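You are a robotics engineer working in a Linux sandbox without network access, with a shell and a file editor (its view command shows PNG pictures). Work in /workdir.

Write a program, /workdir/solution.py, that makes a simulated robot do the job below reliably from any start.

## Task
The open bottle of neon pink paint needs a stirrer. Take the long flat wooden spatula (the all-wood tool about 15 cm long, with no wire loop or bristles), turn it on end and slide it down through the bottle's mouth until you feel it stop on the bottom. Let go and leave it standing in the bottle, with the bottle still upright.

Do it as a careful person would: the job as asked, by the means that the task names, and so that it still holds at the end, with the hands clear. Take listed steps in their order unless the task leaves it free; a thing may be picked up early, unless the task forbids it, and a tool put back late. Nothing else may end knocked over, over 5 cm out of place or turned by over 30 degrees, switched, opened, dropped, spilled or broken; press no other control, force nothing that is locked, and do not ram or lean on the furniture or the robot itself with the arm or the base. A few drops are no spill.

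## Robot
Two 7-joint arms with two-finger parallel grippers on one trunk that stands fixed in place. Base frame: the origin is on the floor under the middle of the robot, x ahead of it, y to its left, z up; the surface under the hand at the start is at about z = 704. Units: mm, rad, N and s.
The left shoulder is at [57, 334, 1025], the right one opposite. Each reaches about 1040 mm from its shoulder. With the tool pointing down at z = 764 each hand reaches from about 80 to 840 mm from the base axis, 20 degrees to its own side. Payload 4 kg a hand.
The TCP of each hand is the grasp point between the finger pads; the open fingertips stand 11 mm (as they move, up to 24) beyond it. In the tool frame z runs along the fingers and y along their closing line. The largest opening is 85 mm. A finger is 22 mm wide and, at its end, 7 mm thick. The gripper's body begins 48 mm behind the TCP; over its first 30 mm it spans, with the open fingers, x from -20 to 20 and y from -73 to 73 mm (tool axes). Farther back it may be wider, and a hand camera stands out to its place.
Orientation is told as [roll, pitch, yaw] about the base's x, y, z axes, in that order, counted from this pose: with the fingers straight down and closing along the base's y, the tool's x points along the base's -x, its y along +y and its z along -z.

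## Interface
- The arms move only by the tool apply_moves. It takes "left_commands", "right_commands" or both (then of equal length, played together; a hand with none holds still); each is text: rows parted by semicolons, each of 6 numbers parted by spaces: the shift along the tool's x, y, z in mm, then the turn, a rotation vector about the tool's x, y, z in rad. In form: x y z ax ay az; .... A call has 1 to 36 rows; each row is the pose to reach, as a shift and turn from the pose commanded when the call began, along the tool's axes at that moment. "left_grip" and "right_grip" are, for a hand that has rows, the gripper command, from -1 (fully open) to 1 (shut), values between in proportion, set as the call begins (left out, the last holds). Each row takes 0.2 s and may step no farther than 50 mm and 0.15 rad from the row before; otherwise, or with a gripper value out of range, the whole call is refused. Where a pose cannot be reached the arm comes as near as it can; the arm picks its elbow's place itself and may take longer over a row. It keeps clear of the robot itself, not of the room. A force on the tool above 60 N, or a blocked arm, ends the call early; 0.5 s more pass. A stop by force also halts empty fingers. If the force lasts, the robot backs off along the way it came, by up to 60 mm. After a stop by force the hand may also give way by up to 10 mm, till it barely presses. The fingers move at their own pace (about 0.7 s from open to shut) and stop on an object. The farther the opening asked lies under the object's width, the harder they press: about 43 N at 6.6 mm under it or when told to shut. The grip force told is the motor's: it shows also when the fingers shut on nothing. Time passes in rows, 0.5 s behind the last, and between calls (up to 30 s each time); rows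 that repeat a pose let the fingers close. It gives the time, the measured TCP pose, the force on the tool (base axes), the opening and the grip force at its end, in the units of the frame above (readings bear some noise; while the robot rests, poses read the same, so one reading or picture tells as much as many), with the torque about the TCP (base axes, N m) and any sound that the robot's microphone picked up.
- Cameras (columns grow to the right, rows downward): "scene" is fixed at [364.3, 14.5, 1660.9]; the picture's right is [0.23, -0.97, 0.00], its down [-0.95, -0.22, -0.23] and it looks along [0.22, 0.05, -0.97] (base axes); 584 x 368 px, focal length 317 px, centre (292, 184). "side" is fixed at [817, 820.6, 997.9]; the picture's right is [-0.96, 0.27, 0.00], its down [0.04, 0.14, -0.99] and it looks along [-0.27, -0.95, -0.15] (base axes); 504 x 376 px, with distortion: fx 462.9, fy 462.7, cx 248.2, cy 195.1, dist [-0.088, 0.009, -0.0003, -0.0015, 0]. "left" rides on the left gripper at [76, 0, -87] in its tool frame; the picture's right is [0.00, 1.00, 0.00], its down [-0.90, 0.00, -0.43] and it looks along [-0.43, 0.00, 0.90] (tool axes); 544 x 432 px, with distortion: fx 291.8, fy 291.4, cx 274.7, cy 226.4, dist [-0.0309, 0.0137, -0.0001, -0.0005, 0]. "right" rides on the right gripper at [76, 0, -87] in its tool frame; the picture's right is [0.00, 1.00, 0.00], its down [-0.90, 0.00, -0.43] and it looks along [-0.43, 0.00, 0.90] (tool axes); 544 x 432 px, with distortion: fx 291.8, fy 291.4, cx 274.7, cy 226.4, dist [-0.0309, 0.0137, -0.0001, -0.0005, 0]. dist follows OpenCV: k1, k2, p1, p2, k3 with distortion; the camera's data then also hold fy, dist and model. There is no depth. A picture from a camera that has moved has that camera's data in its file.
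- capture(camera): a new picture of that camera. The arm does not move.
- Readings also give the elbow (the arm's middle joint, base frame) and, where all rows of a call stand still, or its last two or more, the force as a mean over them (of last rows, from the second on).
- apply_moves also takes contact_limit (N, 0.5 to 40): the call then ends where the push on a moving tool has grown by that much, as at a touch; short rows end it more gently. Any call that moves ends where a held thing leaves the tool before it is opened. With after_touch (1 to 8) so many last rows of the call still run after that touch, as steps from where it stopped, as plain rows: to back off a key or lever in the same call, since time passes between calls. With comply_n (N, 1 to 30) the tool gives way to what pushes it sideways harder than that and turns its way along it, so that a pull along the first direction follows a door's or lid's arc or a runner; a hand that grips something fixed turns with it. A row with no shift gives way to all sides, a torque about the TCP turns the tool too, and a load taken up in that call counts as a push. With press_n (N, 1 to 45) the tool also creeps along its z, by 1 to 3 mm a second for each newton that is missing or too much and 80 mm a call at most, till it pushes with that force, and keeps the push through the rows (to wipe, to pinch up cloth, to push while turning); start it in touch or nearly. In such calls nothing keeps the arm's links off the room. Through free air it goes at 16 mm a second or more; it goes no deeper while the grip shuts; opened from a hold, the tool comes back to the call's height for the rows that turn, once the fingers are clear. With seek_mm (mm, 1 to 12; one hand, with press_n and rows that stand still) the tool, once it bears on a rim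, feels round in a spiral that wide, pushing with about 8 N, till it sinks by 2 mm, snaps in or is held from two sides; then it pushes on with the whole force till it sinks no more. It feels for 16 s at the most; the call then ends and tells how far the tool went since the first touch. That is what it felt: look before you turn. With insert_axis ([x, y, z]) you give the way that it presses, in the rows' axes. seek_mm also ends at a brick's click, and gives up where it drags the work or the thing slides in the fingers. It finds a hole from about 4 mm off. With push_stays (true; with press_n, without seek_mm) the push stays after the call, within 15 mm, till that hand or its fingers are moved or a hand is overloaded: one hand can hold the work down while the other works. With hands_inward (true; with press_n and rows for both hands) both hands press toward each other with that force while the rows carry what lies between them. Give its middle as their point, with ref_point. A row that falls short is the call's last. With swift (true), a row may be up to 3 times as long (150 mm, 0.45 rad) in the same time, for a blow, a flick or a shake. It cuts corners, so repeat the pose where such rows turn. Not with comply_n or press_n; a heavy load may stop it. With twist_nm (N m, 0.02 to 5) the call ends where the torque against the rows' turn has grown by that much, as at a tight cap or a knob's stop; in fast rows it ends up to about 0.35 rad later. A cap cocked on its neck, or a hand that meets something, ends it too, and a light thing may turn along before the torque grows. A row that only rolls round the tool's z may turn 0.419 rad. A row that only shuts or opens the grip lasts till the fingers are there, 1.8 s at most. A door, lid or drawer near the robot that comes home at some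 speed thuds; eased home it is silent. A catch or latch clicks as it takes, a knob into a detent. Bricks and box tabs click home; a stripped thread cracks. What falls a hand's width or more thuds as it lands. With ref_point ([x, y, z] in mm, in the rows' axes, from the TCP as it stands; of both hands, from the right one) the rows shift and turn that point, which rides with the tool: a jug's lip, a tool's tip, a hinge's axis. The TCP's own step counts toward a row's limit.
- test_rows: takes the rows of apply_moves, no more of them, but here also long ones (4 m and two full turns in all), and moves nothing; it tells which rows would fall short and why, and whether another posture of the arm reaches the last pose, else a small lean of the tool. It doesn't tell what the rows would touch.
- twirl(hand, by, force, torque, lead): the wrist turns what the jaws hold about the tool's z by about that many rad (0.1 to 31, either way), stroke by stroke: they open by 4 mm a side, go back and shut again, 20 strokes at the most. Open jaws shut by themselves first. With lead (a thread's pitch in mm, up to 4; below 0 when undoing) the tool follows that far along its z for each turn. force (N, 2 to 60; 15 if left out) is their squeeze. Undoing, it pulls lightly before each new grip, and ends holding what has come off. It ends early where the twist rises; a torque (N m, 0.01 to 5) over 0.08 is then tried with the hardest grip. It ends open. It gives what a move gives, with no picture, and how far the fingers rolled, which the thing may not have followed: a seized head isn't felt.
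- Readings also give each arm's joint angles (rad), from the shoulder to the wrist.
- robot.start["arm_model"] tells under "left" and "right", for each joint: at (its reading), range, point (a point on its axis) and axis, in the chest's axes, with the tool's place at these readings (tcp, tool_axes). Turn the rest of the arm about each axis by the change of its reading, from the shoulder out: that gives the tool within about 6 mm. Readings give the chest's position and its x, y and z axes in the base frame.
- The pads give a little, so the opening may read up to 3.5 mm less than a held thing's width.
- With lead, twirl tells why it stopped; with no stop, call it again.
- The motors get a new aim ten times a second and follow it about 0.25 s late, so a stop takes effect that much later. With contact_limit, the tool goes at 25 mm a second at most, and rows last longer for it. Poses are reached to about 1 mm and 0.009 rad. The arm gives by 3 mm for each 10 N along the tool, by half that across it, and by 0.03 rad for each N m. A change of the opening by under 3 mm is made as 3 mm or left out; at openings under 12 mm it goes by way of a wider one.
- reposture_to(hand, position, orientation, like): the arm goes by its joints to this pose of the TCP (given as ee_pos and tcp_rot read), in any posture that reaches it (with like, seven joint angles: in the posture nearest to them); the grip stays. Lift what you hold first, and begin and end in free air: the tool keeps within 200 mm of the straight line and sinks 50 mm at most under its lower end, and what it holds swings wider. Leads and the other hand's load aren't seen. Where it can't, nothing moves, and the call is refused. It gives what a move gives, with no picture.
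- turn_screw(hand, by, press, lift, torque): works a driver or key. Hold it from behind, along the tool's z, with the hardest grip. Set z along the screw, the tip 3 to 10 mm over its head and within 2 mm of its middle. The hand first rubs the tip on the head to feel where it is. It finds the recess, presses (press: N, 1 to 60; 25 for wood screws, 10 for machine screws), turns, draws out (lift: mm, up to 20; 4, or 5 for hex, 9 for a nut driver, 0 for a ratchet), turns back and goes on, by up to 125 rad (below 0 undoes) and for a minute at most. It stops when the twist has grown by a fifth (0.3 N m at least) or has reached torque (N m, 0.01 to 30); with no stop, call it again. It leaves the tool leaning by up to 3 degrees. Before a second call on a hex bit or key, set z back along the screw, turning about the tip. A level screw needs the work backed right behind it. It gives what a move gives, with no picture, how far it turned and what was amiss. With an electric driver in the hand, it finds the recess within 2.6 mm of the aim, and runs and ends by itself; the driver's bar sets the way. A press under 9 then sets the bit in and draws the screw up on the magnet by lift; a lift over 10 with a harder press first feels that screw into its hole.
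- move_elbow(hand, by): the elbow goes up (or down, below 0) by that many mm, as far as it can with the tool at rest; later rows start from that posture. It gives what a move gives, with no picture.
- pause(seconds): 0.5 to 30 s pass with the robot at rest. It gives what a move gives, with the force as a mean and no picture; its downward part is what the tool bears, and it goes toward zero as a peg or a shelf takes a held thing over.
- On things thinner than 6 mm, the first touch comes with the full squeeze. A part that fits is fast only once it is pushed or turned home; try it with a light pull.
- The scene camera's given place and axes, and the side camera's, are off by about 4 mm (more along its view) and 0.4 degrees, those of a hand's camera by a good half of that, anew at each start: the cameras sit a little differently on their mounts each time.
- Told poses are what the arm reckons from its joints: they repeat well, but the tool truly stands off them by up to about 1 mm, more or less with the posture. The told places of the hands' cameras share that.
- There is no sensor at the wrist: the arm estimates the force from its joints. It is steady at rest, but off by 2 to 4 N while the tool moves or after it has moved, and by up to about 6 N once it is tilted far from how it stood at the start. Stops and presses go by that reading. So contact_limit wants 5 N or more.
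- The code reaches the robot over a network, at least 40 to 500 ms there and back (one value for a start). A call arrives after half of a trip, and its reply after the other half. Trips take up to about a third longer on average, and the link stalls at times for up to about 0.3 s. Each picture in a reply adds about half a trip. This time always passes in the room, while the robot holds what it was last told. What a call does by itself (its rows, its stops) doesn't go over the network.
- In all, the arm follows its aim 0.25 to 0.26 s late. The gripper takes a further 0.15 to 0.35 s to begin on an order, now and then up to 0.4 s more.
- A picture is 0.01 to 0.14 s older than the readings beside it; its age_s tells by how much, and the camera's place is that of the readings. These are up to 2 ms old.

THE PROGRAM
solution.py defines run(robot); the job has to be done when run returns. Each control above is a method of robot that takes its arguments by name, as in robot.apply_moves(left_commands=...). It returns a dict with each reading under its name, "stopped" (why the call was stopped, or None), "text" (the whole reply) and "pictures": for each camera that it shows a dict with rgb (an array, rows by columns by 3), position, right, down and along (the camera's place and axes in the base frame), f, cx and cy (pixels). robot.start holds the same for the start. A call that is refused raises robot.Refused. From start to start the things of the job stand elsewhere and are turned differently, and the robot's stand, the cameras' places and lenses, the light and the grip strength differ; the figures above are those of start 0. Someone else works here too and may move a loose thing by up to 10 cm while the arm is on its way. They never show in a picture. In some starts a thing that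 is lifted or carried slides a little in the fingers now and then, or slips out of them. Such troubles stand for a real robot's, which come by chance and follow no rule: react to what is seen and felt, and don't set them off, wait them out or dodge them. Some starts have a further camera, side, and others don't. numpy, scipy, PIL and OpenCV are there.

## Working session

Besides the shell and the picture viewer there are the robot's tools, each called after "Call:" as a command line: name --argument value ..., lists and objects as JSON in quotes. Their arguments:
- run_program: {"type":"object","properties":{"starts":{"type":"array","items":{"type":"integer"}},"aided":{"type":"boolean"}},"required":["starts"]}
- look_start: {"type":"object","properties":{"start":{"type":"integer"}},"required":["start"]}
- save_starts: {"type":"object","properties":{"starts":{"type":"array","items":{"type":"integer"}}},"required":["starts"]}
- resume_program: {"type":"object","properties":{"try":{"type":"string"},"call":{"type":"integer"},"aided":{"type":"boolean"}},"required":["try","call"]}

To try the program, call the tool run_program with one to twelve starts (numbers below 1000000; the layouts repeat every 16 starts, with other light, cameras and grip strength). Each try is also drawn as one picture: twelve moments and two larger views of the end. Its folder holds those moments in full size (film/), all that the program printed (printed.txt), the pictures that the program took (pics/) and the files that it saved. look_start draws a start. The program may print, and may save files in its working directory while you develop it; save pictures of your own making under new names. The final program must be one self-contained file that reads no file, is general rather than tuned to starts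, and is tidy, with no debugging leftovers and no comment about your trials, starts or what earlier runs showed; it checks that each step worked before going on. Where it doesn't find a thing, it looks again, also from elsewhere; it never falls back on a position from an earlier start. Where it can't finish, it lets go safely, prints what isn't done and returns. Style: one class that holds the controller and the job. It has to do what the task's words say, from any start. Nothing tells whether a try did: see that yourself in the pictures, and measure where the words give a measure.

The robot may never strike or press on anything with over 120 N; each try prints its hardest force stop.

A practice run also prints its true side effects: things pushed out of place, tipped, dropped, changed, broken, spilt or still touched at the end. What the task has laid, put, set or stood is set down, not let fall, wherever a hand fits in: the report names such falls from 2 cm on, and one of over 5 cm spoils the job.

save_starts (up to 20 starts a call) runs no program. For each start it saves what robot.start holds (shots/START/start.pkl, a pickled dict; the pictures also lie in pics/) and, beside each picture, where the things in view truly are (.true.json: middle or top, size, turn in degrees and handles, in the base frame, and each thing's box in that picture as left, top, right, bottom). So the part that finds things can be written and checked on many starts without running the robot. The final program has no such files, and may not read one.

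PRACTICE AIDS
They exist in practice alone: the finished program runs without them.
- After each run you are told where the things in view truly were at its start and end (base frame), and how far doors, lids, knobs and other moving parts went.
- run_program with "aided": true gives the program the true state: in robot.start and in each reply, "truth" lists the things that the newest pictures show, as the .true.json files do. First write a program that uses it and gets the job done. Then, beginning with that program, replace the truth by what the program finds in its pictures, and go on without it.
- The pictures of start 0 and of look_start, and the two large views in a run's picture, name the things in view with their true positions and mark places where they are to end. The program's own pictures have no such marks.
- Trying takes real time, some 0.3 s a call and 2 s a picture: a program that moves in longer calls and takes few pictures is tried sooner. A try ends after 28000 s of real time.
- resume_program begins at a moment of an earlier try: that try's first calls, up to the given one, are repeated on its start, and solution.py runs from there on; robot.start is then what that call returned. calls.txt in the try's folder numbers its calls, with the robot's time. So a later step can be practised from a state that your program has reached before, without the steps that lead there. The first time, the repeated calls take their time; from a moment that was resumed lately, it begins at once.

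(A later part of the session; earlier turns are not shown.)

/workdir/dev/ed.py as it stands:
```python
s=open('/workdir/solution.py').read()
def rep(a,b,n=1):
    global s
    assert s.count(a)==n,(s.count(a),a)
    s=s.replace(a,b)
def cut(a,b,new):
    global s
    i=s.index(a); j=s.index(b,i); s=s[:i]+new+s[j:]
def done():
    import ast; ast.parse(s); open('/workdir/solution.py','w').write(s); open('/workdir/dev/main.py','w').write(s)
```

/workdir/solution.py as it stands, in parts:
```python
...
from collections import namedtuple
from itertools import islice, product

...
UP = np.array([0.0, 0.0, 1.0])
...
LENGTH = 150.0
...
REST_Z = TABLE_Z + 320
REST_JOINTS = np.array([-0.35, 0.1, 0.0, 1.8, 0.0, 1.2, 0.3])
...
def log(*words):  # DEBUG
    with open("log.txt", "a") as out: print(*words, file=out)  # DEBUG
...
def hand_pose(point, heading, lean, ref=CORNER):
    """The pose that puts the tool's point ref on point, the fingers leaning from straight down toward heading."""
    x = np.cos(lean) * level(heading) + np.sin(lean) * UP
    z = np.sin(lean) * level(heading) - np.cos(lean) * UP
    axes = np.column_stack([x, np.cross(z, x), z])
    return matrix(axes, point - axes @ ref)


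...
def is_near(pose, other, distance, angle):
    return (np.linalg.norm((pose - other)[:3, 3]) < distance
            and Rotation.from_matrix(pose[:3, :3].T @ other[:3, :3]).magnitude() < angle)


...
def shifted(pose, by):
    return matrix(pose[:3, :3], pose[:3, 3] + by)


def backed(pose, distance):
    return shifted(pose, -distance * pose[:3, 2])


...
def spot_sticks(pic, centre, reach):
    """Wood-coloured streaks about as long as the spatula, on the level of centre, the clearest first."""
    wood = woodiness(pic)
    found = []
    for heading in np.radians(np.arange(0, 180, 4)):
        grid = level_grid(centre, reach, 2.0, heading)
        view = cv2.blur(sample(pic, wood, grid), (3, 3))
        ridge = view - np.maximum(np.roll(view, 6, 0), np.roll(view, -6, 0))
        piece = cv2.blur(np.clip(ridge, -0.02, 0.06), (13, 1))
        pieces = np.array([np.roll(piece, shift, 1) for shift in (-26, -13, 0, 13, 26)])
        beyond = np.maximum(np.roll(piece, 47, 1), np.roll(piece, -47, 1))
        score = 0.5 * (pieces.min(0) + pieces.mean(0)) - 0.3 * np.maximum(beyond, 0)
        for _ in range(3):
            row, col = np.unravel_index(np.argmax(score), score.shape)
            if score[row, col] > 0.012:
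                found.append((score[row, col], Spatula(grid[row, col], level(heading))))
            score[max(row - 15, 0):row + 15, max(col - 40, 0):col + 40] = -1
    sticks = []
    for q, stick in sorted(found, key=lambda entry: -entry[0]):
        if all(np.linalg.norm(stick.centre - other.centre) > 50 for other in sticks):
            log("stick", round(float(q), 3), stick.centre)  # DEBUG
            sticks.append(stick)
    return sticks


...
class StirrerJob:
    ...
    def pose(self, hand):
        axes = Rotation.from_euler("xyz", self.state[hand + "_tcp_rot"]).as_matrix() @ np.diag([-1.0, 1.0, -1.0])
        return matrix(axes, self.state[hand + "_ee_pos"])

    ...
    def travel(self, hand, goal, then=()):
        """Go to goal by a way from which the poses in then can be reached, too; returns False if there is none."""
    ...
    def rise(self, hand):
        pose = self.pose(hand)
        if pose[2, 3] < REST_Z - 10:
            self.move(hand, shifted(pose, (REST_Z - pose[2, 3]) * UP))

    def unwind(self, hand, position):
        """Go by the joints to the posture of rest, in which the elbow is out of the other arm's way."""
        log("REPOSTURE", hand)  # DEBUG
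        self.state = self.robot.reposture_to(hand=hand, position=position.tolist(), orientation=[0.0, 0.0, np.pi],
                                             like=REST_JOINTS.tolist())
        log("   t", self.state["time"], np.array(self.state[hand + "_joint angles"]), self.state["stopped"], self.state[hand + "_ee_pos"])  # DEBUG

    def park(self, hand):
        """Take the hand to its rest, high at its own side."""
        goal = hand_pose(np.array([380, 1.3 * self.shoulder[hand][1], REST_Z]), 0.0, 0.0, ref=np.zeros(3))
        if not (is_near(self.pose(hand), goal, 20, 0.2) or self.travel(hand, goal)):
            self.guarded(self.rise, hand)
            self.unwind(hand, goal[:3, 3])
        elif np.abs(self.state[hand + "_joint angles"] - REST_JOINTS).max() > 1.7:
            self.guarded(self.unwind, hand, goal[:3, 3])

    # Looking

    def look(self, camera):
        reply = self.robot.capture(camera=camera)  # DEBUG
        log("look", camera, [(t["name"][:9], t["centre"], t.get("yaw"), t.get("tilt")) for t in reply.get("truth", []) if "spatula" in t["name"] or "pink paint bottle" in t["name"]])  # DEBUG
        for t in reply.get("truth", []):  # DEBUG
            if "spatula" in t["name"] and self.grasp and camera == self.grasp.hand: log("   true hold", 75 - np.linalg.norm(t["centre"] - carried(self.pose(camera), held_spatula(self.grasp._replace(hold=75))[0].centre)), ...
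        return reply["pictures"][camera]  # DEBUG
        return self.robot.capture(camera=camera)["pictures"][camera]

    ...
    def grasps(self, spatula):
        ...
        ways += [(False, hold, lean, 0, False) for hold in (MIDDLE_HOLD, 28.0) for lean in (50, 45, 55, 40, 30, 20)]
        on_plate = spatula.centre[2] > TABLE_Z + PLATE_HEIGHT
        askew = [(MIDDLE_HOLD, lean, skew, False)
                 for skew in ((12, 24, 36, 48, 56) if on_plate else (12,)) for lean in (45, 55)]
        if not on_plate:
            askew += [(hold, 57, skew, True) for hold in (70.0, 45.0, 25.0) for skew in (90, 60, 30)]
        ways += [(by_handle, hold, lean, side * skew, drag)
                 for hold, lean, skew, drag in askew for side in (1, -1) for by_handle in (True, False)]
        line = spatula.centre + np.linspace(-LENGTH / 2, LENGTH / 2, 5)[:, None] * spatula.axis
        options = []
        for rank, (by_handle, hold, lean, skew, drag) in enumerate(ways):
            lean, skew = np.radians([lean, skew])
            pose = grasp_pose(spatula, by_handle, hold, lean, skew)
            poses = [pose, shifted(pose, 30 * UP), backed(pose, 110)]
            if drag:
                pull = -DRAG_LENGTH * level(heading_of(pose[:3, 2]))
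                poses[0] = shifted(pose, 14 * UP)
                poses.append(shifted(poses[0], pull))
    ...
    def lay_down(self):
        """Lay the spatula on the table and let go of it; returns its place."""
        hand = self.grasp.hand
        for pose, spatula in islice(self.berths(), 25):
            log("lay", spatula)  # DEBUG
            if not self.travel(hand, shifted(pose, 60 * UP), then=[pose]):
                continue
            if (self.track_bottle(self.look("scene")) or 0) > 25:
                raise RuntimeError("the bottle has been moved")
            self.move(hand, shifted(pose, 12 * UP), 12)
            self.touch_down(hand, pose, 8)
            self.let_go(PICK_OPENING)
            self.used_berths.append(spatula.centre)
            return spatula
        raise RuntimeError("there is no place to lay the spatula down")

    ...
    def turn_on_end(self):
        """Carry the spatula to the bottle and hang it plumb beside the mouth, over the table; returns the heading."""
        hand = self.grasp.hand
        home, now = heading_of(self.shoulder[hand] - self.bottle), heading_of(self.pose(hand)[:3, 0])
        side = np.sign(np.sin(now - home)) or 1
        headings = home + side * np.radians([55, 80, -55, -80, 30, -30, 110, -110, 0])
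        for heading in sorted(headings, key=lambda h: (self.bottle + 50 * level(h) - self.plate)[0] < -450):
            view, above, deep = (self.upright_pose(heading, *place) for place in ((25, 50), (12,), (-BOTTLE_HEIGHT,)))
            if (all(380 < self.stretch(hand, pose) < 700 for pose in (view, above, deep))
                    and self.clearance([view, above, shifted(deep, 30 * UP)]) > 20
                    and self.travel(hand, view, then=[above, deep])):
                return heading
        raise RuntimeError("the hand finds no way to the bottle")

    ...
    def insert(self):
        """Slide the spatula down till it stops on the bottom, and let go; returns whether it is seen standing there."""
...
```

```bash
cd /workdir; python - <<'E'
import sys; sys.path.insert(0,'/workdir/dev')
from ed import *
cut('''    def unwind(self, hand, position):''','''    # Looking
''','''    def park(self, hand):
        """Take the hand to its rest, high at its own side; a wound-up arm unwinds there, out of the other's way."""
        position = np.array([380, 1.3 * self.shoulder[hand][1], REST_Z])
        goal = hand_pose(position, 0.0, 0.0, ref=np.zeros(3))
        by_joints = {"hand": hand, "position": position.tolist(), "orientation": [0.0, 0.0, np.pi]}
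        if not (is_near(self.pose(hand), goal, 20, 0.2) or self.travel(hand, goal)):
            log("REPOSTURE", hand)  # DEBUG
            with suppress(RuntimeError):
                self.rise(hand)
            self.state = self.robot.reposture_to(**by_joints)
        if np.abs(self.state[hand + "_joint angles"] - REST_JOINTS).max() > 1.7:
            log("UNWIND", hand, self.state[hand + "_joint angles"])  # DEBUG
            with suppress(self.robot.Refused):
                self.state = self.robot.reposture_to(**by_joints, like=REST_JOINTS.tolist())

''')
rep('from itertools import islice, product','from contextlib import suppress\nfrom itertools import islice, product')
rep('''            if not self.travel(hand, shifted(pose, 60 * UP), then=[pose]):''','''            if not self.travel(hand, shifted(pose, 60 * UP), then=[pose, backed(pose, 100)]):''')
rep('''then=[above, deep])):''','''then=[above, deep, backed(deep, 100)])):''')
done()
E
cp solution.py dev/sol_v4.py
python - <<'E'
s=open('/workdir/solution.py').read()
a='''        line = spatula.centre + np.linspace(-LENGTH / 2, LENGTH / 2, 5)[:, None] * spatula.axis
'''
s=s.replace(a,'''        if on_plate: ways = [w for w in ways if abs(w[3]) >= (48 if self.plate[0] > 800 else 36)]  # DEBUG
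'''+a)
open('/workdir/solution.py','w').write(s)
E
```

```text
(no output)
```

Call:
run_program --starts '[7,57]' --aided true

```text
start 7: the program ran to its end; ended at 157 s after 87 calls; force stops 0; side effects: none; picture: runs/019_start7/film.png
truly, at the start (base frame, mm): wooden modelling spatula middle [777.0, 207.0, 783.0], turned 2.0 degrees; pink paint top [536.0, 23.0, 708.0], turned -43.0 degrees; neon pink paint bottle middle [536.0, 23.0, 766.0], turned -43.0 degrees; neon pink paint cap middle [450.0, -230.0, 715.0], turned -90.0 degrees; dry clay scrap middle [760.0, 373.0, 773.0], turned -155.0 degrees; dry clay scrap middle [760.0, 391.0, 777.0], turned 135.0 degrees; dry clay scrap middle [775.0, 355.0, 772.0], turned -115.0 degrees; dry clay scrap middle [768.0, 365.0, 762.0], turned -148.0 degrees; dry clay scrap middle [763.0, 386.0, 762.0], turned 163.0 degrees; dry clay scrap middle [766.0, 399.0, 769.0], turned 132.0 degrees; dry clay scrap middle [789.0, 352.0, 778.0], turned -14.0 degrees; dry clay scrap middle [783.0, 401.0, 777.0], turned 108.0 degrees; dry clay scrap middle [786.0, 383.0, 774.0], turned -61.0 degrees; flat wooden stick middle [801.0, 379.0, 788.0], turned 22.0 degrees; dry clay scrap middle [788.0, 355.0, 762.0], turned -90.0 degrees; dry clay scrap middle [802.0, 353.0, 771.0], turned -58.0 degrees
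truly, at the end (base frame, mm): wooden modelling spatula middle [535.0, 30.0, 782.0], turned 95.0 degrees; pink paint top [536.0, 23.0, 708.0], turned -43.0 degrees; crimson paint cap middle [690.0, -443.0, 894.0], turned -90.0 degrees; neon pink paint cap middle [450.0, -230.0, 715.0], turned -90.0 degrees; crimson paint bottle middle [690.0, -443.0, 821.0], turned -90.0 degrees; neon yellow paint cap middle [722.0, -367.0, 854.0], turned -90.0 degrees; fixative spray button middle [762.0, -444.0, 902.0], slid to -0.0 (shut 0.0, open 3.0); blue paint tube middle [690.0, -306.0, 813.0], turned -98.0 degrees; brown jar lid middle [634.0, -643.0, 772.0], turned -90.0 degrees; neon yellow paint bottle middle [722.0, -367.0, 800.0], turned -90.0 degrees; blue tube's cap middle [690.0, -306.0, 752.0], turned -98.0 degrees; fixative spray middle [762.0, -444.0, 814.0], turned -98.0 degrees; brown slip jar middle [634.0, -643.0, 740.0], turned -90.0 degrees
truly, parts that move: turntable plate turns from 0 (shut) to 360 (open) degrees: -0 at the start, -9.9 to 0.4 on the way, -9.7 at the end; fixative spray button slides from 0 (shut) to 3 (open) mm: -0 at the start, -0 to -0 on the way, -0 at the end
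Trouble: the spatula is not in the fingers
The spatula stands in the bottle.

start 57: the program ran to its end; ended at 194 s after 115 calls; force stops 0; side effects: none; picture: runs/019_start57/film.png
truly, at the start (base frame, mm): wooden modelling spatula middle [815.0, 122.0, 783.0], turned 22.0 degrees; pink paint top [419.0, 41.0, 708.0], turned -67.0 degrees; lime pencil middle [715.0, -160.0, 803.0], turned 0.0 degrees; neon pink paint bottle middle [419.0, 41.0, 766.0], turned -67.0 degrees; white tissue ball middle [645.0, -242.0, 770.0], turned -90.0 degrees; glue cap middle [748.0, -218.0, 825.0], turned -90.0 degrees; black pastel box middle [698.0, -213.0, 770.0], turned -78.0 degrees; blue paint tube middle [640.0, -306.0, 813.0], turned -98.0 degrees; dark purple paint cap middle [735.0, -280.0, 845.0], turned -90.0 degrees; small glue bottle middle [748.0, -218.0, 782.0], turned -90.0 degrees; neon pink paint cap middle [400.0, -230.0, 715.0], turned -90.0 degrees; round yellow sponge middle [740.0, -78.0, 728.0]; neon yellow paint cap middle [672.0, -367.0, 854.0], turned -90.0 degrees; blue tube's cap middle [640.0, -306.0, 752.0], turned -98.0 degrees; dark purple paint bottle middle [735.0, -280.0, 794.0], turned -90.0 degrees; dry clay scrap middle [710.0, 374.0, 773.0], turned -155.0 degrees
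truly, at the end (base frame, mm): wooden modelling spatula middle [425.0, 46.0, 782.0], turned 45.0 degrees; pink paint top [419.0, 41.0, 708.0], turned -66.0 degrees; crimson paint cap middle [640.0, -443.0, 894.0], turned -90.0 degrees; crimson paint bottle middle [640.0, -443.0, 821.0], turned -90.0 degrees; neon yellow paint cap middle [672.0, -367.0, 854.0], turned -90.0 degrees; fixative spray button middle [712.0, -444.0, 902.0], slid to -0.0 (shut 0.0, open 3.0); blue paint tube middle [640.0, -306.0, 813.0], turned -98.0 degrees; neon pink paint cap middle [400.0, -230.0, 715.0], turned -90.0 degrees; neon yellow paint bottle middle [672.0, -367.0, 800.0], turned -90.0 degrees; brown jar lid middle [584.0, -643.0, 772.0], turned -90.0 degrees; fixative spray middle [712.0, -444.0, 814.0], turned -98.0 degrees; blue tube's cap middle [640.0, -306.0, 752.0], turned -98.0 degrees; brown slip jar middle [584.0, -643.0, 740.0], turned -90.0 degrees; dry clay scrap middle [710.0, 391.0, 777.0], turned 135.0 degrees; white tissue ball middle [645.0, -242.0, 770.0], turned -90.0 degrees; dry clay scrap middle [710.0, 374.0, 773.0], turned -155.0 degrees
truly, parts that move: fixative spray button slides from 0 (shut) to 3 (open) mm: -0 at the start, -0 to -0 on the way, -0 at the end; turntable plate turns from 0 (shut) to 360 (open) degrees: -0 at the start, -9.7 to -0 on the way, -9.6 at the end
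The spatula is no longer where it was.
Trouble: the surface is not felt where it should be
Trouble: the spatula is not in the fingers
The spatula stands in the bottle.
```

```bash
cd /workdir; cp dev/sol_v4.py solution.py; for r in 7 57; do grep -vE "^(stick|lying|route|bottle|plate|   fit|   true|->)" runs/019_start$r/log.txt | sed -E 's/ q \[[^]]*\]//; s/, \(.neon pink.*//' | sed -n '2,/^lay/p' | cut -c1-135; echo; done
```

```text
   t 15.2 right corner [ 369.2 -435.6 1001. ] F [0.2, 0.4, -0.2] open 85.1 0.0  
look scene [('wooden mo', [777.0, 207.0, 783.0], 2.0, 0)]
   t 21.0 left corner [707.2 139.  857.6] F [0.2, -0.1, 0.1] open 85.1 0.1  
hover ('left', True, 45.0) [45. 48.] 
   t 23.2 left corner [707.6 139.1 857. ] F [0.5, 0.2, 0.5] open 54.3 0.0  
look left [('wooden mo', [777.0, 207.0, 783.0], 2.0, 0)
   t 25.1 left corner [694.  146.9 858.1] F [0.5, -0.3, 1.7] open 54.3 0.1  
hover ('left', False, 45.0) [45. 48.] 
   t 26.8 left corner [694.2 146.9 857.9] F [0.2, 0.1, 1.3] open 54.3 0.0  
look left [('wooden mo', [777.0, 207.0, 783.0], 2.0, 0)
   t 29.7 left corner [742.8 209.2 794.3] F [-2.3, -0.2, 0.0] open 54.3 0.1  
look left [('wooden mo', [777.0, 207.0, 783.0], 2.0, 0)]
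   t 31.4 left corner [743.3 207.2 787.3] F [-2.2, 1.0, -0.2] open 54.3 0.1  
   t 35.7 left corner [744.  207.6 777.5] F [0.1, -0.1, -1.2] open 54.3 0.5 stopped in row 18 (left hand): the force on the tool change
   t 36.5 left corner [742.4 207.5 778.1] F [0.9, -0.4, -0.5] open 54.3 0.1  
   t 38.8 left corner [745.  206.6 785. ] F [-0.3, -0.5, 8.2] open 0.0 21.6  
   t 41.4 left corner [744.9 206.3 785.3] F [0.4, -1.7, 0.1] open 24.1 0.0  
   t 42.9 left corner [743.  207.8 780.1] F [0.2, -0.5, 0.6] open 24.1 0.5 stopped in row 4 (left hand): the force on the tool changed 
   t 43.7 left corner [742.4 206.6 781.1] F [-0.4, -0.5, -1.0] open 24.1 0.1  
   t 45.8 left corner [743.5 206.2 784.5] F [-0.6, -0.6, 5.5] open 0.0 21.9  
   t 48.4 left corner [743.5 205.9 784.6] F [-0.2, -0.6, 0.3] open 36.1 0.0  
TROUBLE the spatula is not in the fingers
   t 53.0 left corner [368.6 435.5 999. ] F [0.8, -0.1, 0.2] open 36.1 0.1  
look scene [('wooden mo', [781.0, 234.0, 783.0], 36.0, 0)]
   t 58.0 left corner [687.1 231.2 855.9] F [-2.7, 0.3, 1.0] open 36.1 0.1  
hover ('left', True, 45.0) [ 45. -48.] 
   t 60.0 left corner [687.  231.4 855.8] F [-2.7, 0.5, 1.0] open 54.0 0.1  
look left [('wooden mo', [781.0, 234.0, 783.0], 36.0, 0)]
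   t 62.0 left corner [679.8 235.5 857.9] F [-2.6, 0.7, -1.6] open 54.0 0.0  
hover ('left', False, 45.0) [ 45. -48.] 
   t 63.6 left corner [680.  235.2 857.7] F [-2.5, 0.8, -1.4] open 54.0 0.1  
look left [('wooden mo', [781.0, 234.0, 783.0], 36.0, 0)]
   t 66.5 left corner [756.  220.  793.9] F [-3.3, 0.0, 0.2] open 54.0 0.1  
look left [('wooden mo', [781.0, 234.0, 783.0], 36.0, 0)]
   t 68.2 left corner [754.2 218.7 787.3] F [-3.6, 0.2, 0.3] open 54.0 0.1  
   t 72.1 left corner [755.3 220.  777.4] F [0.1, 2.1, 0.9] open 54.0 0.3 stopped in row 16 (left hand): the force on the tool changed 
   t 72.9 left corner [754.4 219.9 777.9] F [-0.1, 1.7, 0.3] open 54.0 0.0  
   t 75.4 left corner [756.3 219.6 782.6] F [-1.9, 1.2, 4.0] open 13.7 31.5  
   t 77.8 left corner [756.1 219.6 782.8] F [-2.4, 0.8, -0.4] open 24.1 0.0  
   t 79.5 left corner [755.8 219.4 780.1] F [-2.6, 0.9, 0.7] open 24.1 0.0 stopped in row 5 (left hand): the force on the tool changed 
   t 80.3 left corner [754.5 220.  780.8] F [-2.3, 0.7, 0.0] open 24.1 0.1  
   t 82.4 left corner [754.7 219.9 781.2] F [-2.6, 0.9, 0.8] open 13.2 31.5  
   t 83.8 left corner [754.5 220.1 811.7] F [-2.7, -2.0, -1.9] open 13.2 31.3  
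look left [('wooden mo', [791.0, 213.0, 813.0], -10.0, 2)]
held 0.637 pitch, yaw deg [-3.2 -1.7] aside, slide [-3.1  4.9]
lay Spatula(centre=array([470., 180., 709.]), axis=array([ 0.6,  0.8, -0. ]), on_edge=False)

   t 14.8 right corner [ 368.6 -436.  1000.6] F [0.2, 0.9, -0.1] open 85.1 0.0  
look scene [('wooden mo', [815.0, 122.0, 783.0], 22.0, 0)]
   t 20.3 left corner [724.  129.6 856.8] F [2.9, 4.1, -1.6] open 85.1 0.1  
hover ('left', True, 45.0) [ 45. -36.] 
   t 22.4 left corner [723.9 129.6 856.8] F [2.9, 4.0, -1.7] open 45.2 0.1  
look left [('wooden mo', [815.0, 122.0, 783.0], 22.0, 0)]
   t 24.1 left corner [710.3 131.7 857.9] F [3.5, 1.2, -1.8] open 45.2 0.2  
hover ('left', False, 45.0) [ 45. -36.] 
   t 25.6 left corner [710.3 131.6 857.5] F [2.9, 0.8, -1.5] open 45.2 0.3  
look left [('wooden mo', [815.0, 122.0, 783.0], 22.0, 0)]
   t 28.3 left corner [784.7 112.8 793.9] F [5.5, 1.5, -1.6] open 45.2 0.1  
look left [('wooden mo', [794.0, 188.0, 783.0], 42.0, 0)]
   t 30.6 left corner [715.9 129.5 875.2] F [4.0, 1.5, -1.5] open 45.2 0.1  
look left [('wooden mo', [794.0, 188.0, 783.0], 42.0, 0)]
   t 33.0 left corner [693.8 162.3 858.6] F [4.1, 2.7, -2.8] open 45.2 0.1  
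hover ('left', False, 45.0) [ 45. -36.] 
   t 34.6 left corner [694.  162.2 858.5] F [4.0, 2.3, -2.8] open 45.2 0.0  
look left [('wooden mo', [794.0, 188.0, 783.0], 42.0, 0)]
   t 37.2 left corner [769.3 169.1 792.1] F [3.4, 0.5, -0.7] open 45.2 0.0  
look left [('wooden mo', [794.0, 188.0, 783.0], 42.0, 0)]
   t 39.4 left corner [770.  170.4 786.7] F [2.0, 2.0, -2.1] open 45.2 0.0  
   t 42.7 left corner [769.1 170.  778.5] F [3.1, 2.5, -1.3] open 45.2 0.3 stopped in row 14 (left hand): the force on the tool changed
   t 44.2 left corner [769.2 169.8 781.1] F [3.2, 2.1, -1.5] open 45.2 0.1  
   t 46.4 left corner [771.1 171.7 785.6] F [3.1, 4.7, 4.9] open 0.0 15.9  
   t 49.0 left corner [770.9 171.7 785.8] F [3.5, 2.8, -1.4] open 23.9 0.2  
   t 50.2 left corner [770.2 171.3 785.6] F [4.1, 3.0, -0.3] open 23.9 0.1 stopped in row 3 (left hand): the force on the tool changed 
   t 52.0 left corner [769.5 170.  785.4] F [3.4, 2.2, -1.1] open 23.9 0.0 stopped in row 6 (left hand): the force on the tool changed 
   t 53.9 left corner [769.8 169.9 785.3] F [3.0, 2.9, 0.9] open 23.9 0.1 stopped in row 7 (left hand): the force on the tool changed b
TROUBLE the surface is not felt where it should be
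   t 58.7 left corner [ 371.   437.2 1003.3] F [3.1, 1.2, -2.5] open 23.9 0.1  
look scene [('wooden mo', [804.0, 174.0, 783.0], 19.0, 0)]
   t 63.9 left corner [709.7 186.4 857.3] F [3.4, 1.9, -0.3] open 23.9 0.0  
hover ('left', True, 45.0) [ 45. -36.] 
   t 65.8 left corner [709.6 186.5 857.3] F [3.3, 1.9, -0.2] open 44.8 0.0  
look left [('wooden mo', [804.0, 174.0, 783.0], 19.0, 0)]
   t 67.3 left corner [700.6 188.4 858.8] F [3.7, 1.8, -0.7] open 44.8 0.0  
hover ('left', False, 45.0) [ 45. -36.] 
   t 68.9 left corner [700.6 188.4 858.7] F [3.5, 1.4, -0.2] open 44.8 0.1  
look left [('wooden mo', [804.0, 174.0, 783.0], 19.0, 0)]
   t 71.6 left corner [774.9 166.  793.5] F [6.1, 2.8, -1.6] open 44.8 0.1  
look left [('wooden mo', [804.0, 174.0, 783.0], 19.0, 0)]
   t 73.1 left corner [775.6 165.3 786.3] F [5.9, 1.5, -1.6] open 44.8 0.0  
   t 76.1 left corner [776.4 164.8 779.3] F [2.8, 1.5, 0.3] open 44.8 0.2 stopped in row 12 (left hand): the force on the tool changed 
   t 76.9 left corner [775.3 165.7 780.1] F [3.0, 0.3, -0.3] open 44.8 0.0  
   t 79.0 left corner [776.6 165.5 783.2] F [6.0, 2.9, 1.5] open 13.7 26.6  
   t 81.0 left corner [775.8 165.8 780.8] F [4.4, 3.1, -1.3] open 23.9 0.0  
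   t 82.8 left corner [775.7 165.5 780.8] F [4.3, 2.8, -1.4] open 24.3 0.1 stopped in row 6 (left hand): the force on the tool changed 
   t 83.5 left corner [775.4 165.9 781.2] F [5.1, 2.4, -2.5] open 24.3 0.1  
   t 85.5 left corner [775.5 165.8 781.4] F [5.2, 2.4, -2.2] open 13.1 27.4  
   t 86.8 left corner [776.  166.4 812. ] F [2.9, 2.8, -1.4] open 13.1 26.4  
look left [('wooden mo', [807.0, 158.0, 813.0], -15.0, 0)]
held 0.681 pitch, yaw deg [-0.3 -2.2] aside, slide [-1.5  1.2]
lay Spatula(centre=array([540., 129., 709.]), axis=array([-0.3,  0.9, -0. ]), on_edge=False)
```

```bash
cd /workdir; cp dev/sol_v4.py dev/main.py; cat > dev/final.py <<'E'
# dev/main.py (with logging) -> solution.py (clean)
import ast,re
s=''.join(l for l in open('/workdir/dev/main.py') if '# DEBUG' not in l)
ast.parse(s); assert 'log(' not in s and 'truth' not in s
open('/workdir/solution.py','w').write(s)
print(s.count('\n'),'lines; longest',max(map(len,s.splitlines())))
E
sed -i "s#s=open('/workdir/solution.py').read()#s=open('/workdir/dev/main.py').read()#" dev/ed.py
python dev/final.py; python -m pyflakes solution.py 2>&1 | head; awk 'length>125{print NR": "length}' solution.py; grep -n "#" solution.py | cut -c1-170; sed -n 45,58p solution.py; grep -n -A22 "    def follow" solution.py
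```

```text
904 lines; longest 123
python3.13: No module named pyflakes
20:# The things: the bottle's profile as (height, radius), the spatula's as (distance from the butt, half width).
30:OUTLINE_HEIGHT = {False: 5.0, True: 8.0}  # over what the spatula lies on: flat, and on its edge
32:# The hand, in tool axes: the fingertips' lower corner, and balls (x, y, z, radius) that cover hand and wrist.
45:LIFTS = sorted(product(range(0, 330, 30), repeat=2), key=sum)  # at the two ends of a route, the lowest first
378:    # Moving
388:            if np.linalg.norm(turn - before) > np.pi:  # past half a turn: go on the same way round
514:    # Looking
603:    # Picking up and laying down
777:    # Inserting
848:        for _ in range(2):  # the second touch makes sure of the first
866:    # The job
LIFTS = sorted(product(range(0, 330, 30), repeat=2), key=sum)  # at the two ends of a route, the lowest first
TOUCH_FORCE = 6.0
ROUNDS, SEARCHES = 24, 3

Spatula = namedtuple("Spatula", "centre axis on_edge", defaults=[False])
Grasp = namedtuple("Grasp", "hand by_handle hold lean skew drag pose on_edge", defaults=[False])


def unit(v):
    return v / np.linalg.norm(v, axis=-1, keepdims=True)


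def level(heading):
    return np.array([np.cos(heading), np.sin(heading), 0.0])
393:    def follow(self, hand, poses, **options):
394-        """Go through poses; returns why the arm stopped early, or None."""
395-        for first in range(0, len(poses), 36):
396-            self.state = self.robot.apply_moves(**self.rows(hand, poses[first:first + 36]), **options)
397-            stopped = self.state["stopped"]
398-            self.check_grip()
399-            if stopped:
400-                return stopped
401-        return None
402-
403-    def check_grip(self):
404-        """Make sure that the fingers still press on the spatula, if they held it."""
405-        if self.grasp is None:
406-            return
407-        hand = self.grasp.hand
408-        if self.state[hand + "_grasp_force"] < 8:
409-            self.state = self.robot.pause(seconds=1.0)
410-        if not 2 < self.state[hand + "_opening"] < 24:
411-            self.grasp = self.held = None
412-            self.grip(hand, PICK_OPENING)
413-            raise RuntimeError("the spatula is not in the fingers")
414-
415-    def arrive(self, hand, path):
```

```bash
cd /workdir; python - <<'E'
import ast,re
src=open('solution.py').read(); t=ast.parse(src)
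names=[n.name for n in ast.walk(t) if isinstance(n,(ast.FunctionDef,ast.ClassDef))]
names+=[x.id for n in t.body if isinstance(n,ast.Assign) for tg in n.targets for x in ast.walk(tg) if isinstance(x,ast.Name)]
names+=[(a.asname or a.name) for n in t.body if isinstance(n,(ast.Import,ast.ImportFrom)) for a in n.names]
print('unused',[n for n in names if len(re.findall(r'\b'+n+r'\b',src))<2])
for f in ast.walk(t):
    if isinstance(f,ast.FunctionDef):
        st={x.id for x in ast.walk(f) if isinstance(x,ast.Name) and isinstance(x.ctx,ast.Store)}
        ld={x.id for x in ast.walk(f) if isinstance(x,ast.Name) and isinstance(x.ctx,ast.Load)}
        if st-ld-{'_'}: print(f.name,st-ld-{'_'})
E
grep -n -B1 -A3 "for q, stick" solution.py
```

```text
unused ['__init__']
spot_sticks {'q'}
267-    sticks = []
268:    for q, stick in sorted(found, key=lambda entry: -entry[0]):
269-        if all(np.linalg.norm(stick.centre - other.centre) > 50 for other in sticks):
270-            sticks.append(stick)
271-    return sticks
```

```bash
cd /workdir; python - <<'E'
import sys; sys.path.insert(0,'/workdir/dev')
from ed import *
rep('for q, stick in sorted(found','for _, stick in sorted(found')
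rep('log("stick", round(float(q), 3), stick.centre)','log("stick", round(float(_), 3), stick.centre)')
done()
E
python dev/final.py; md5sum solution.py
```

```text
904 lines; longest 123
c766e98a9363ae69a724dd9a0e1f05fe  solution.py
```

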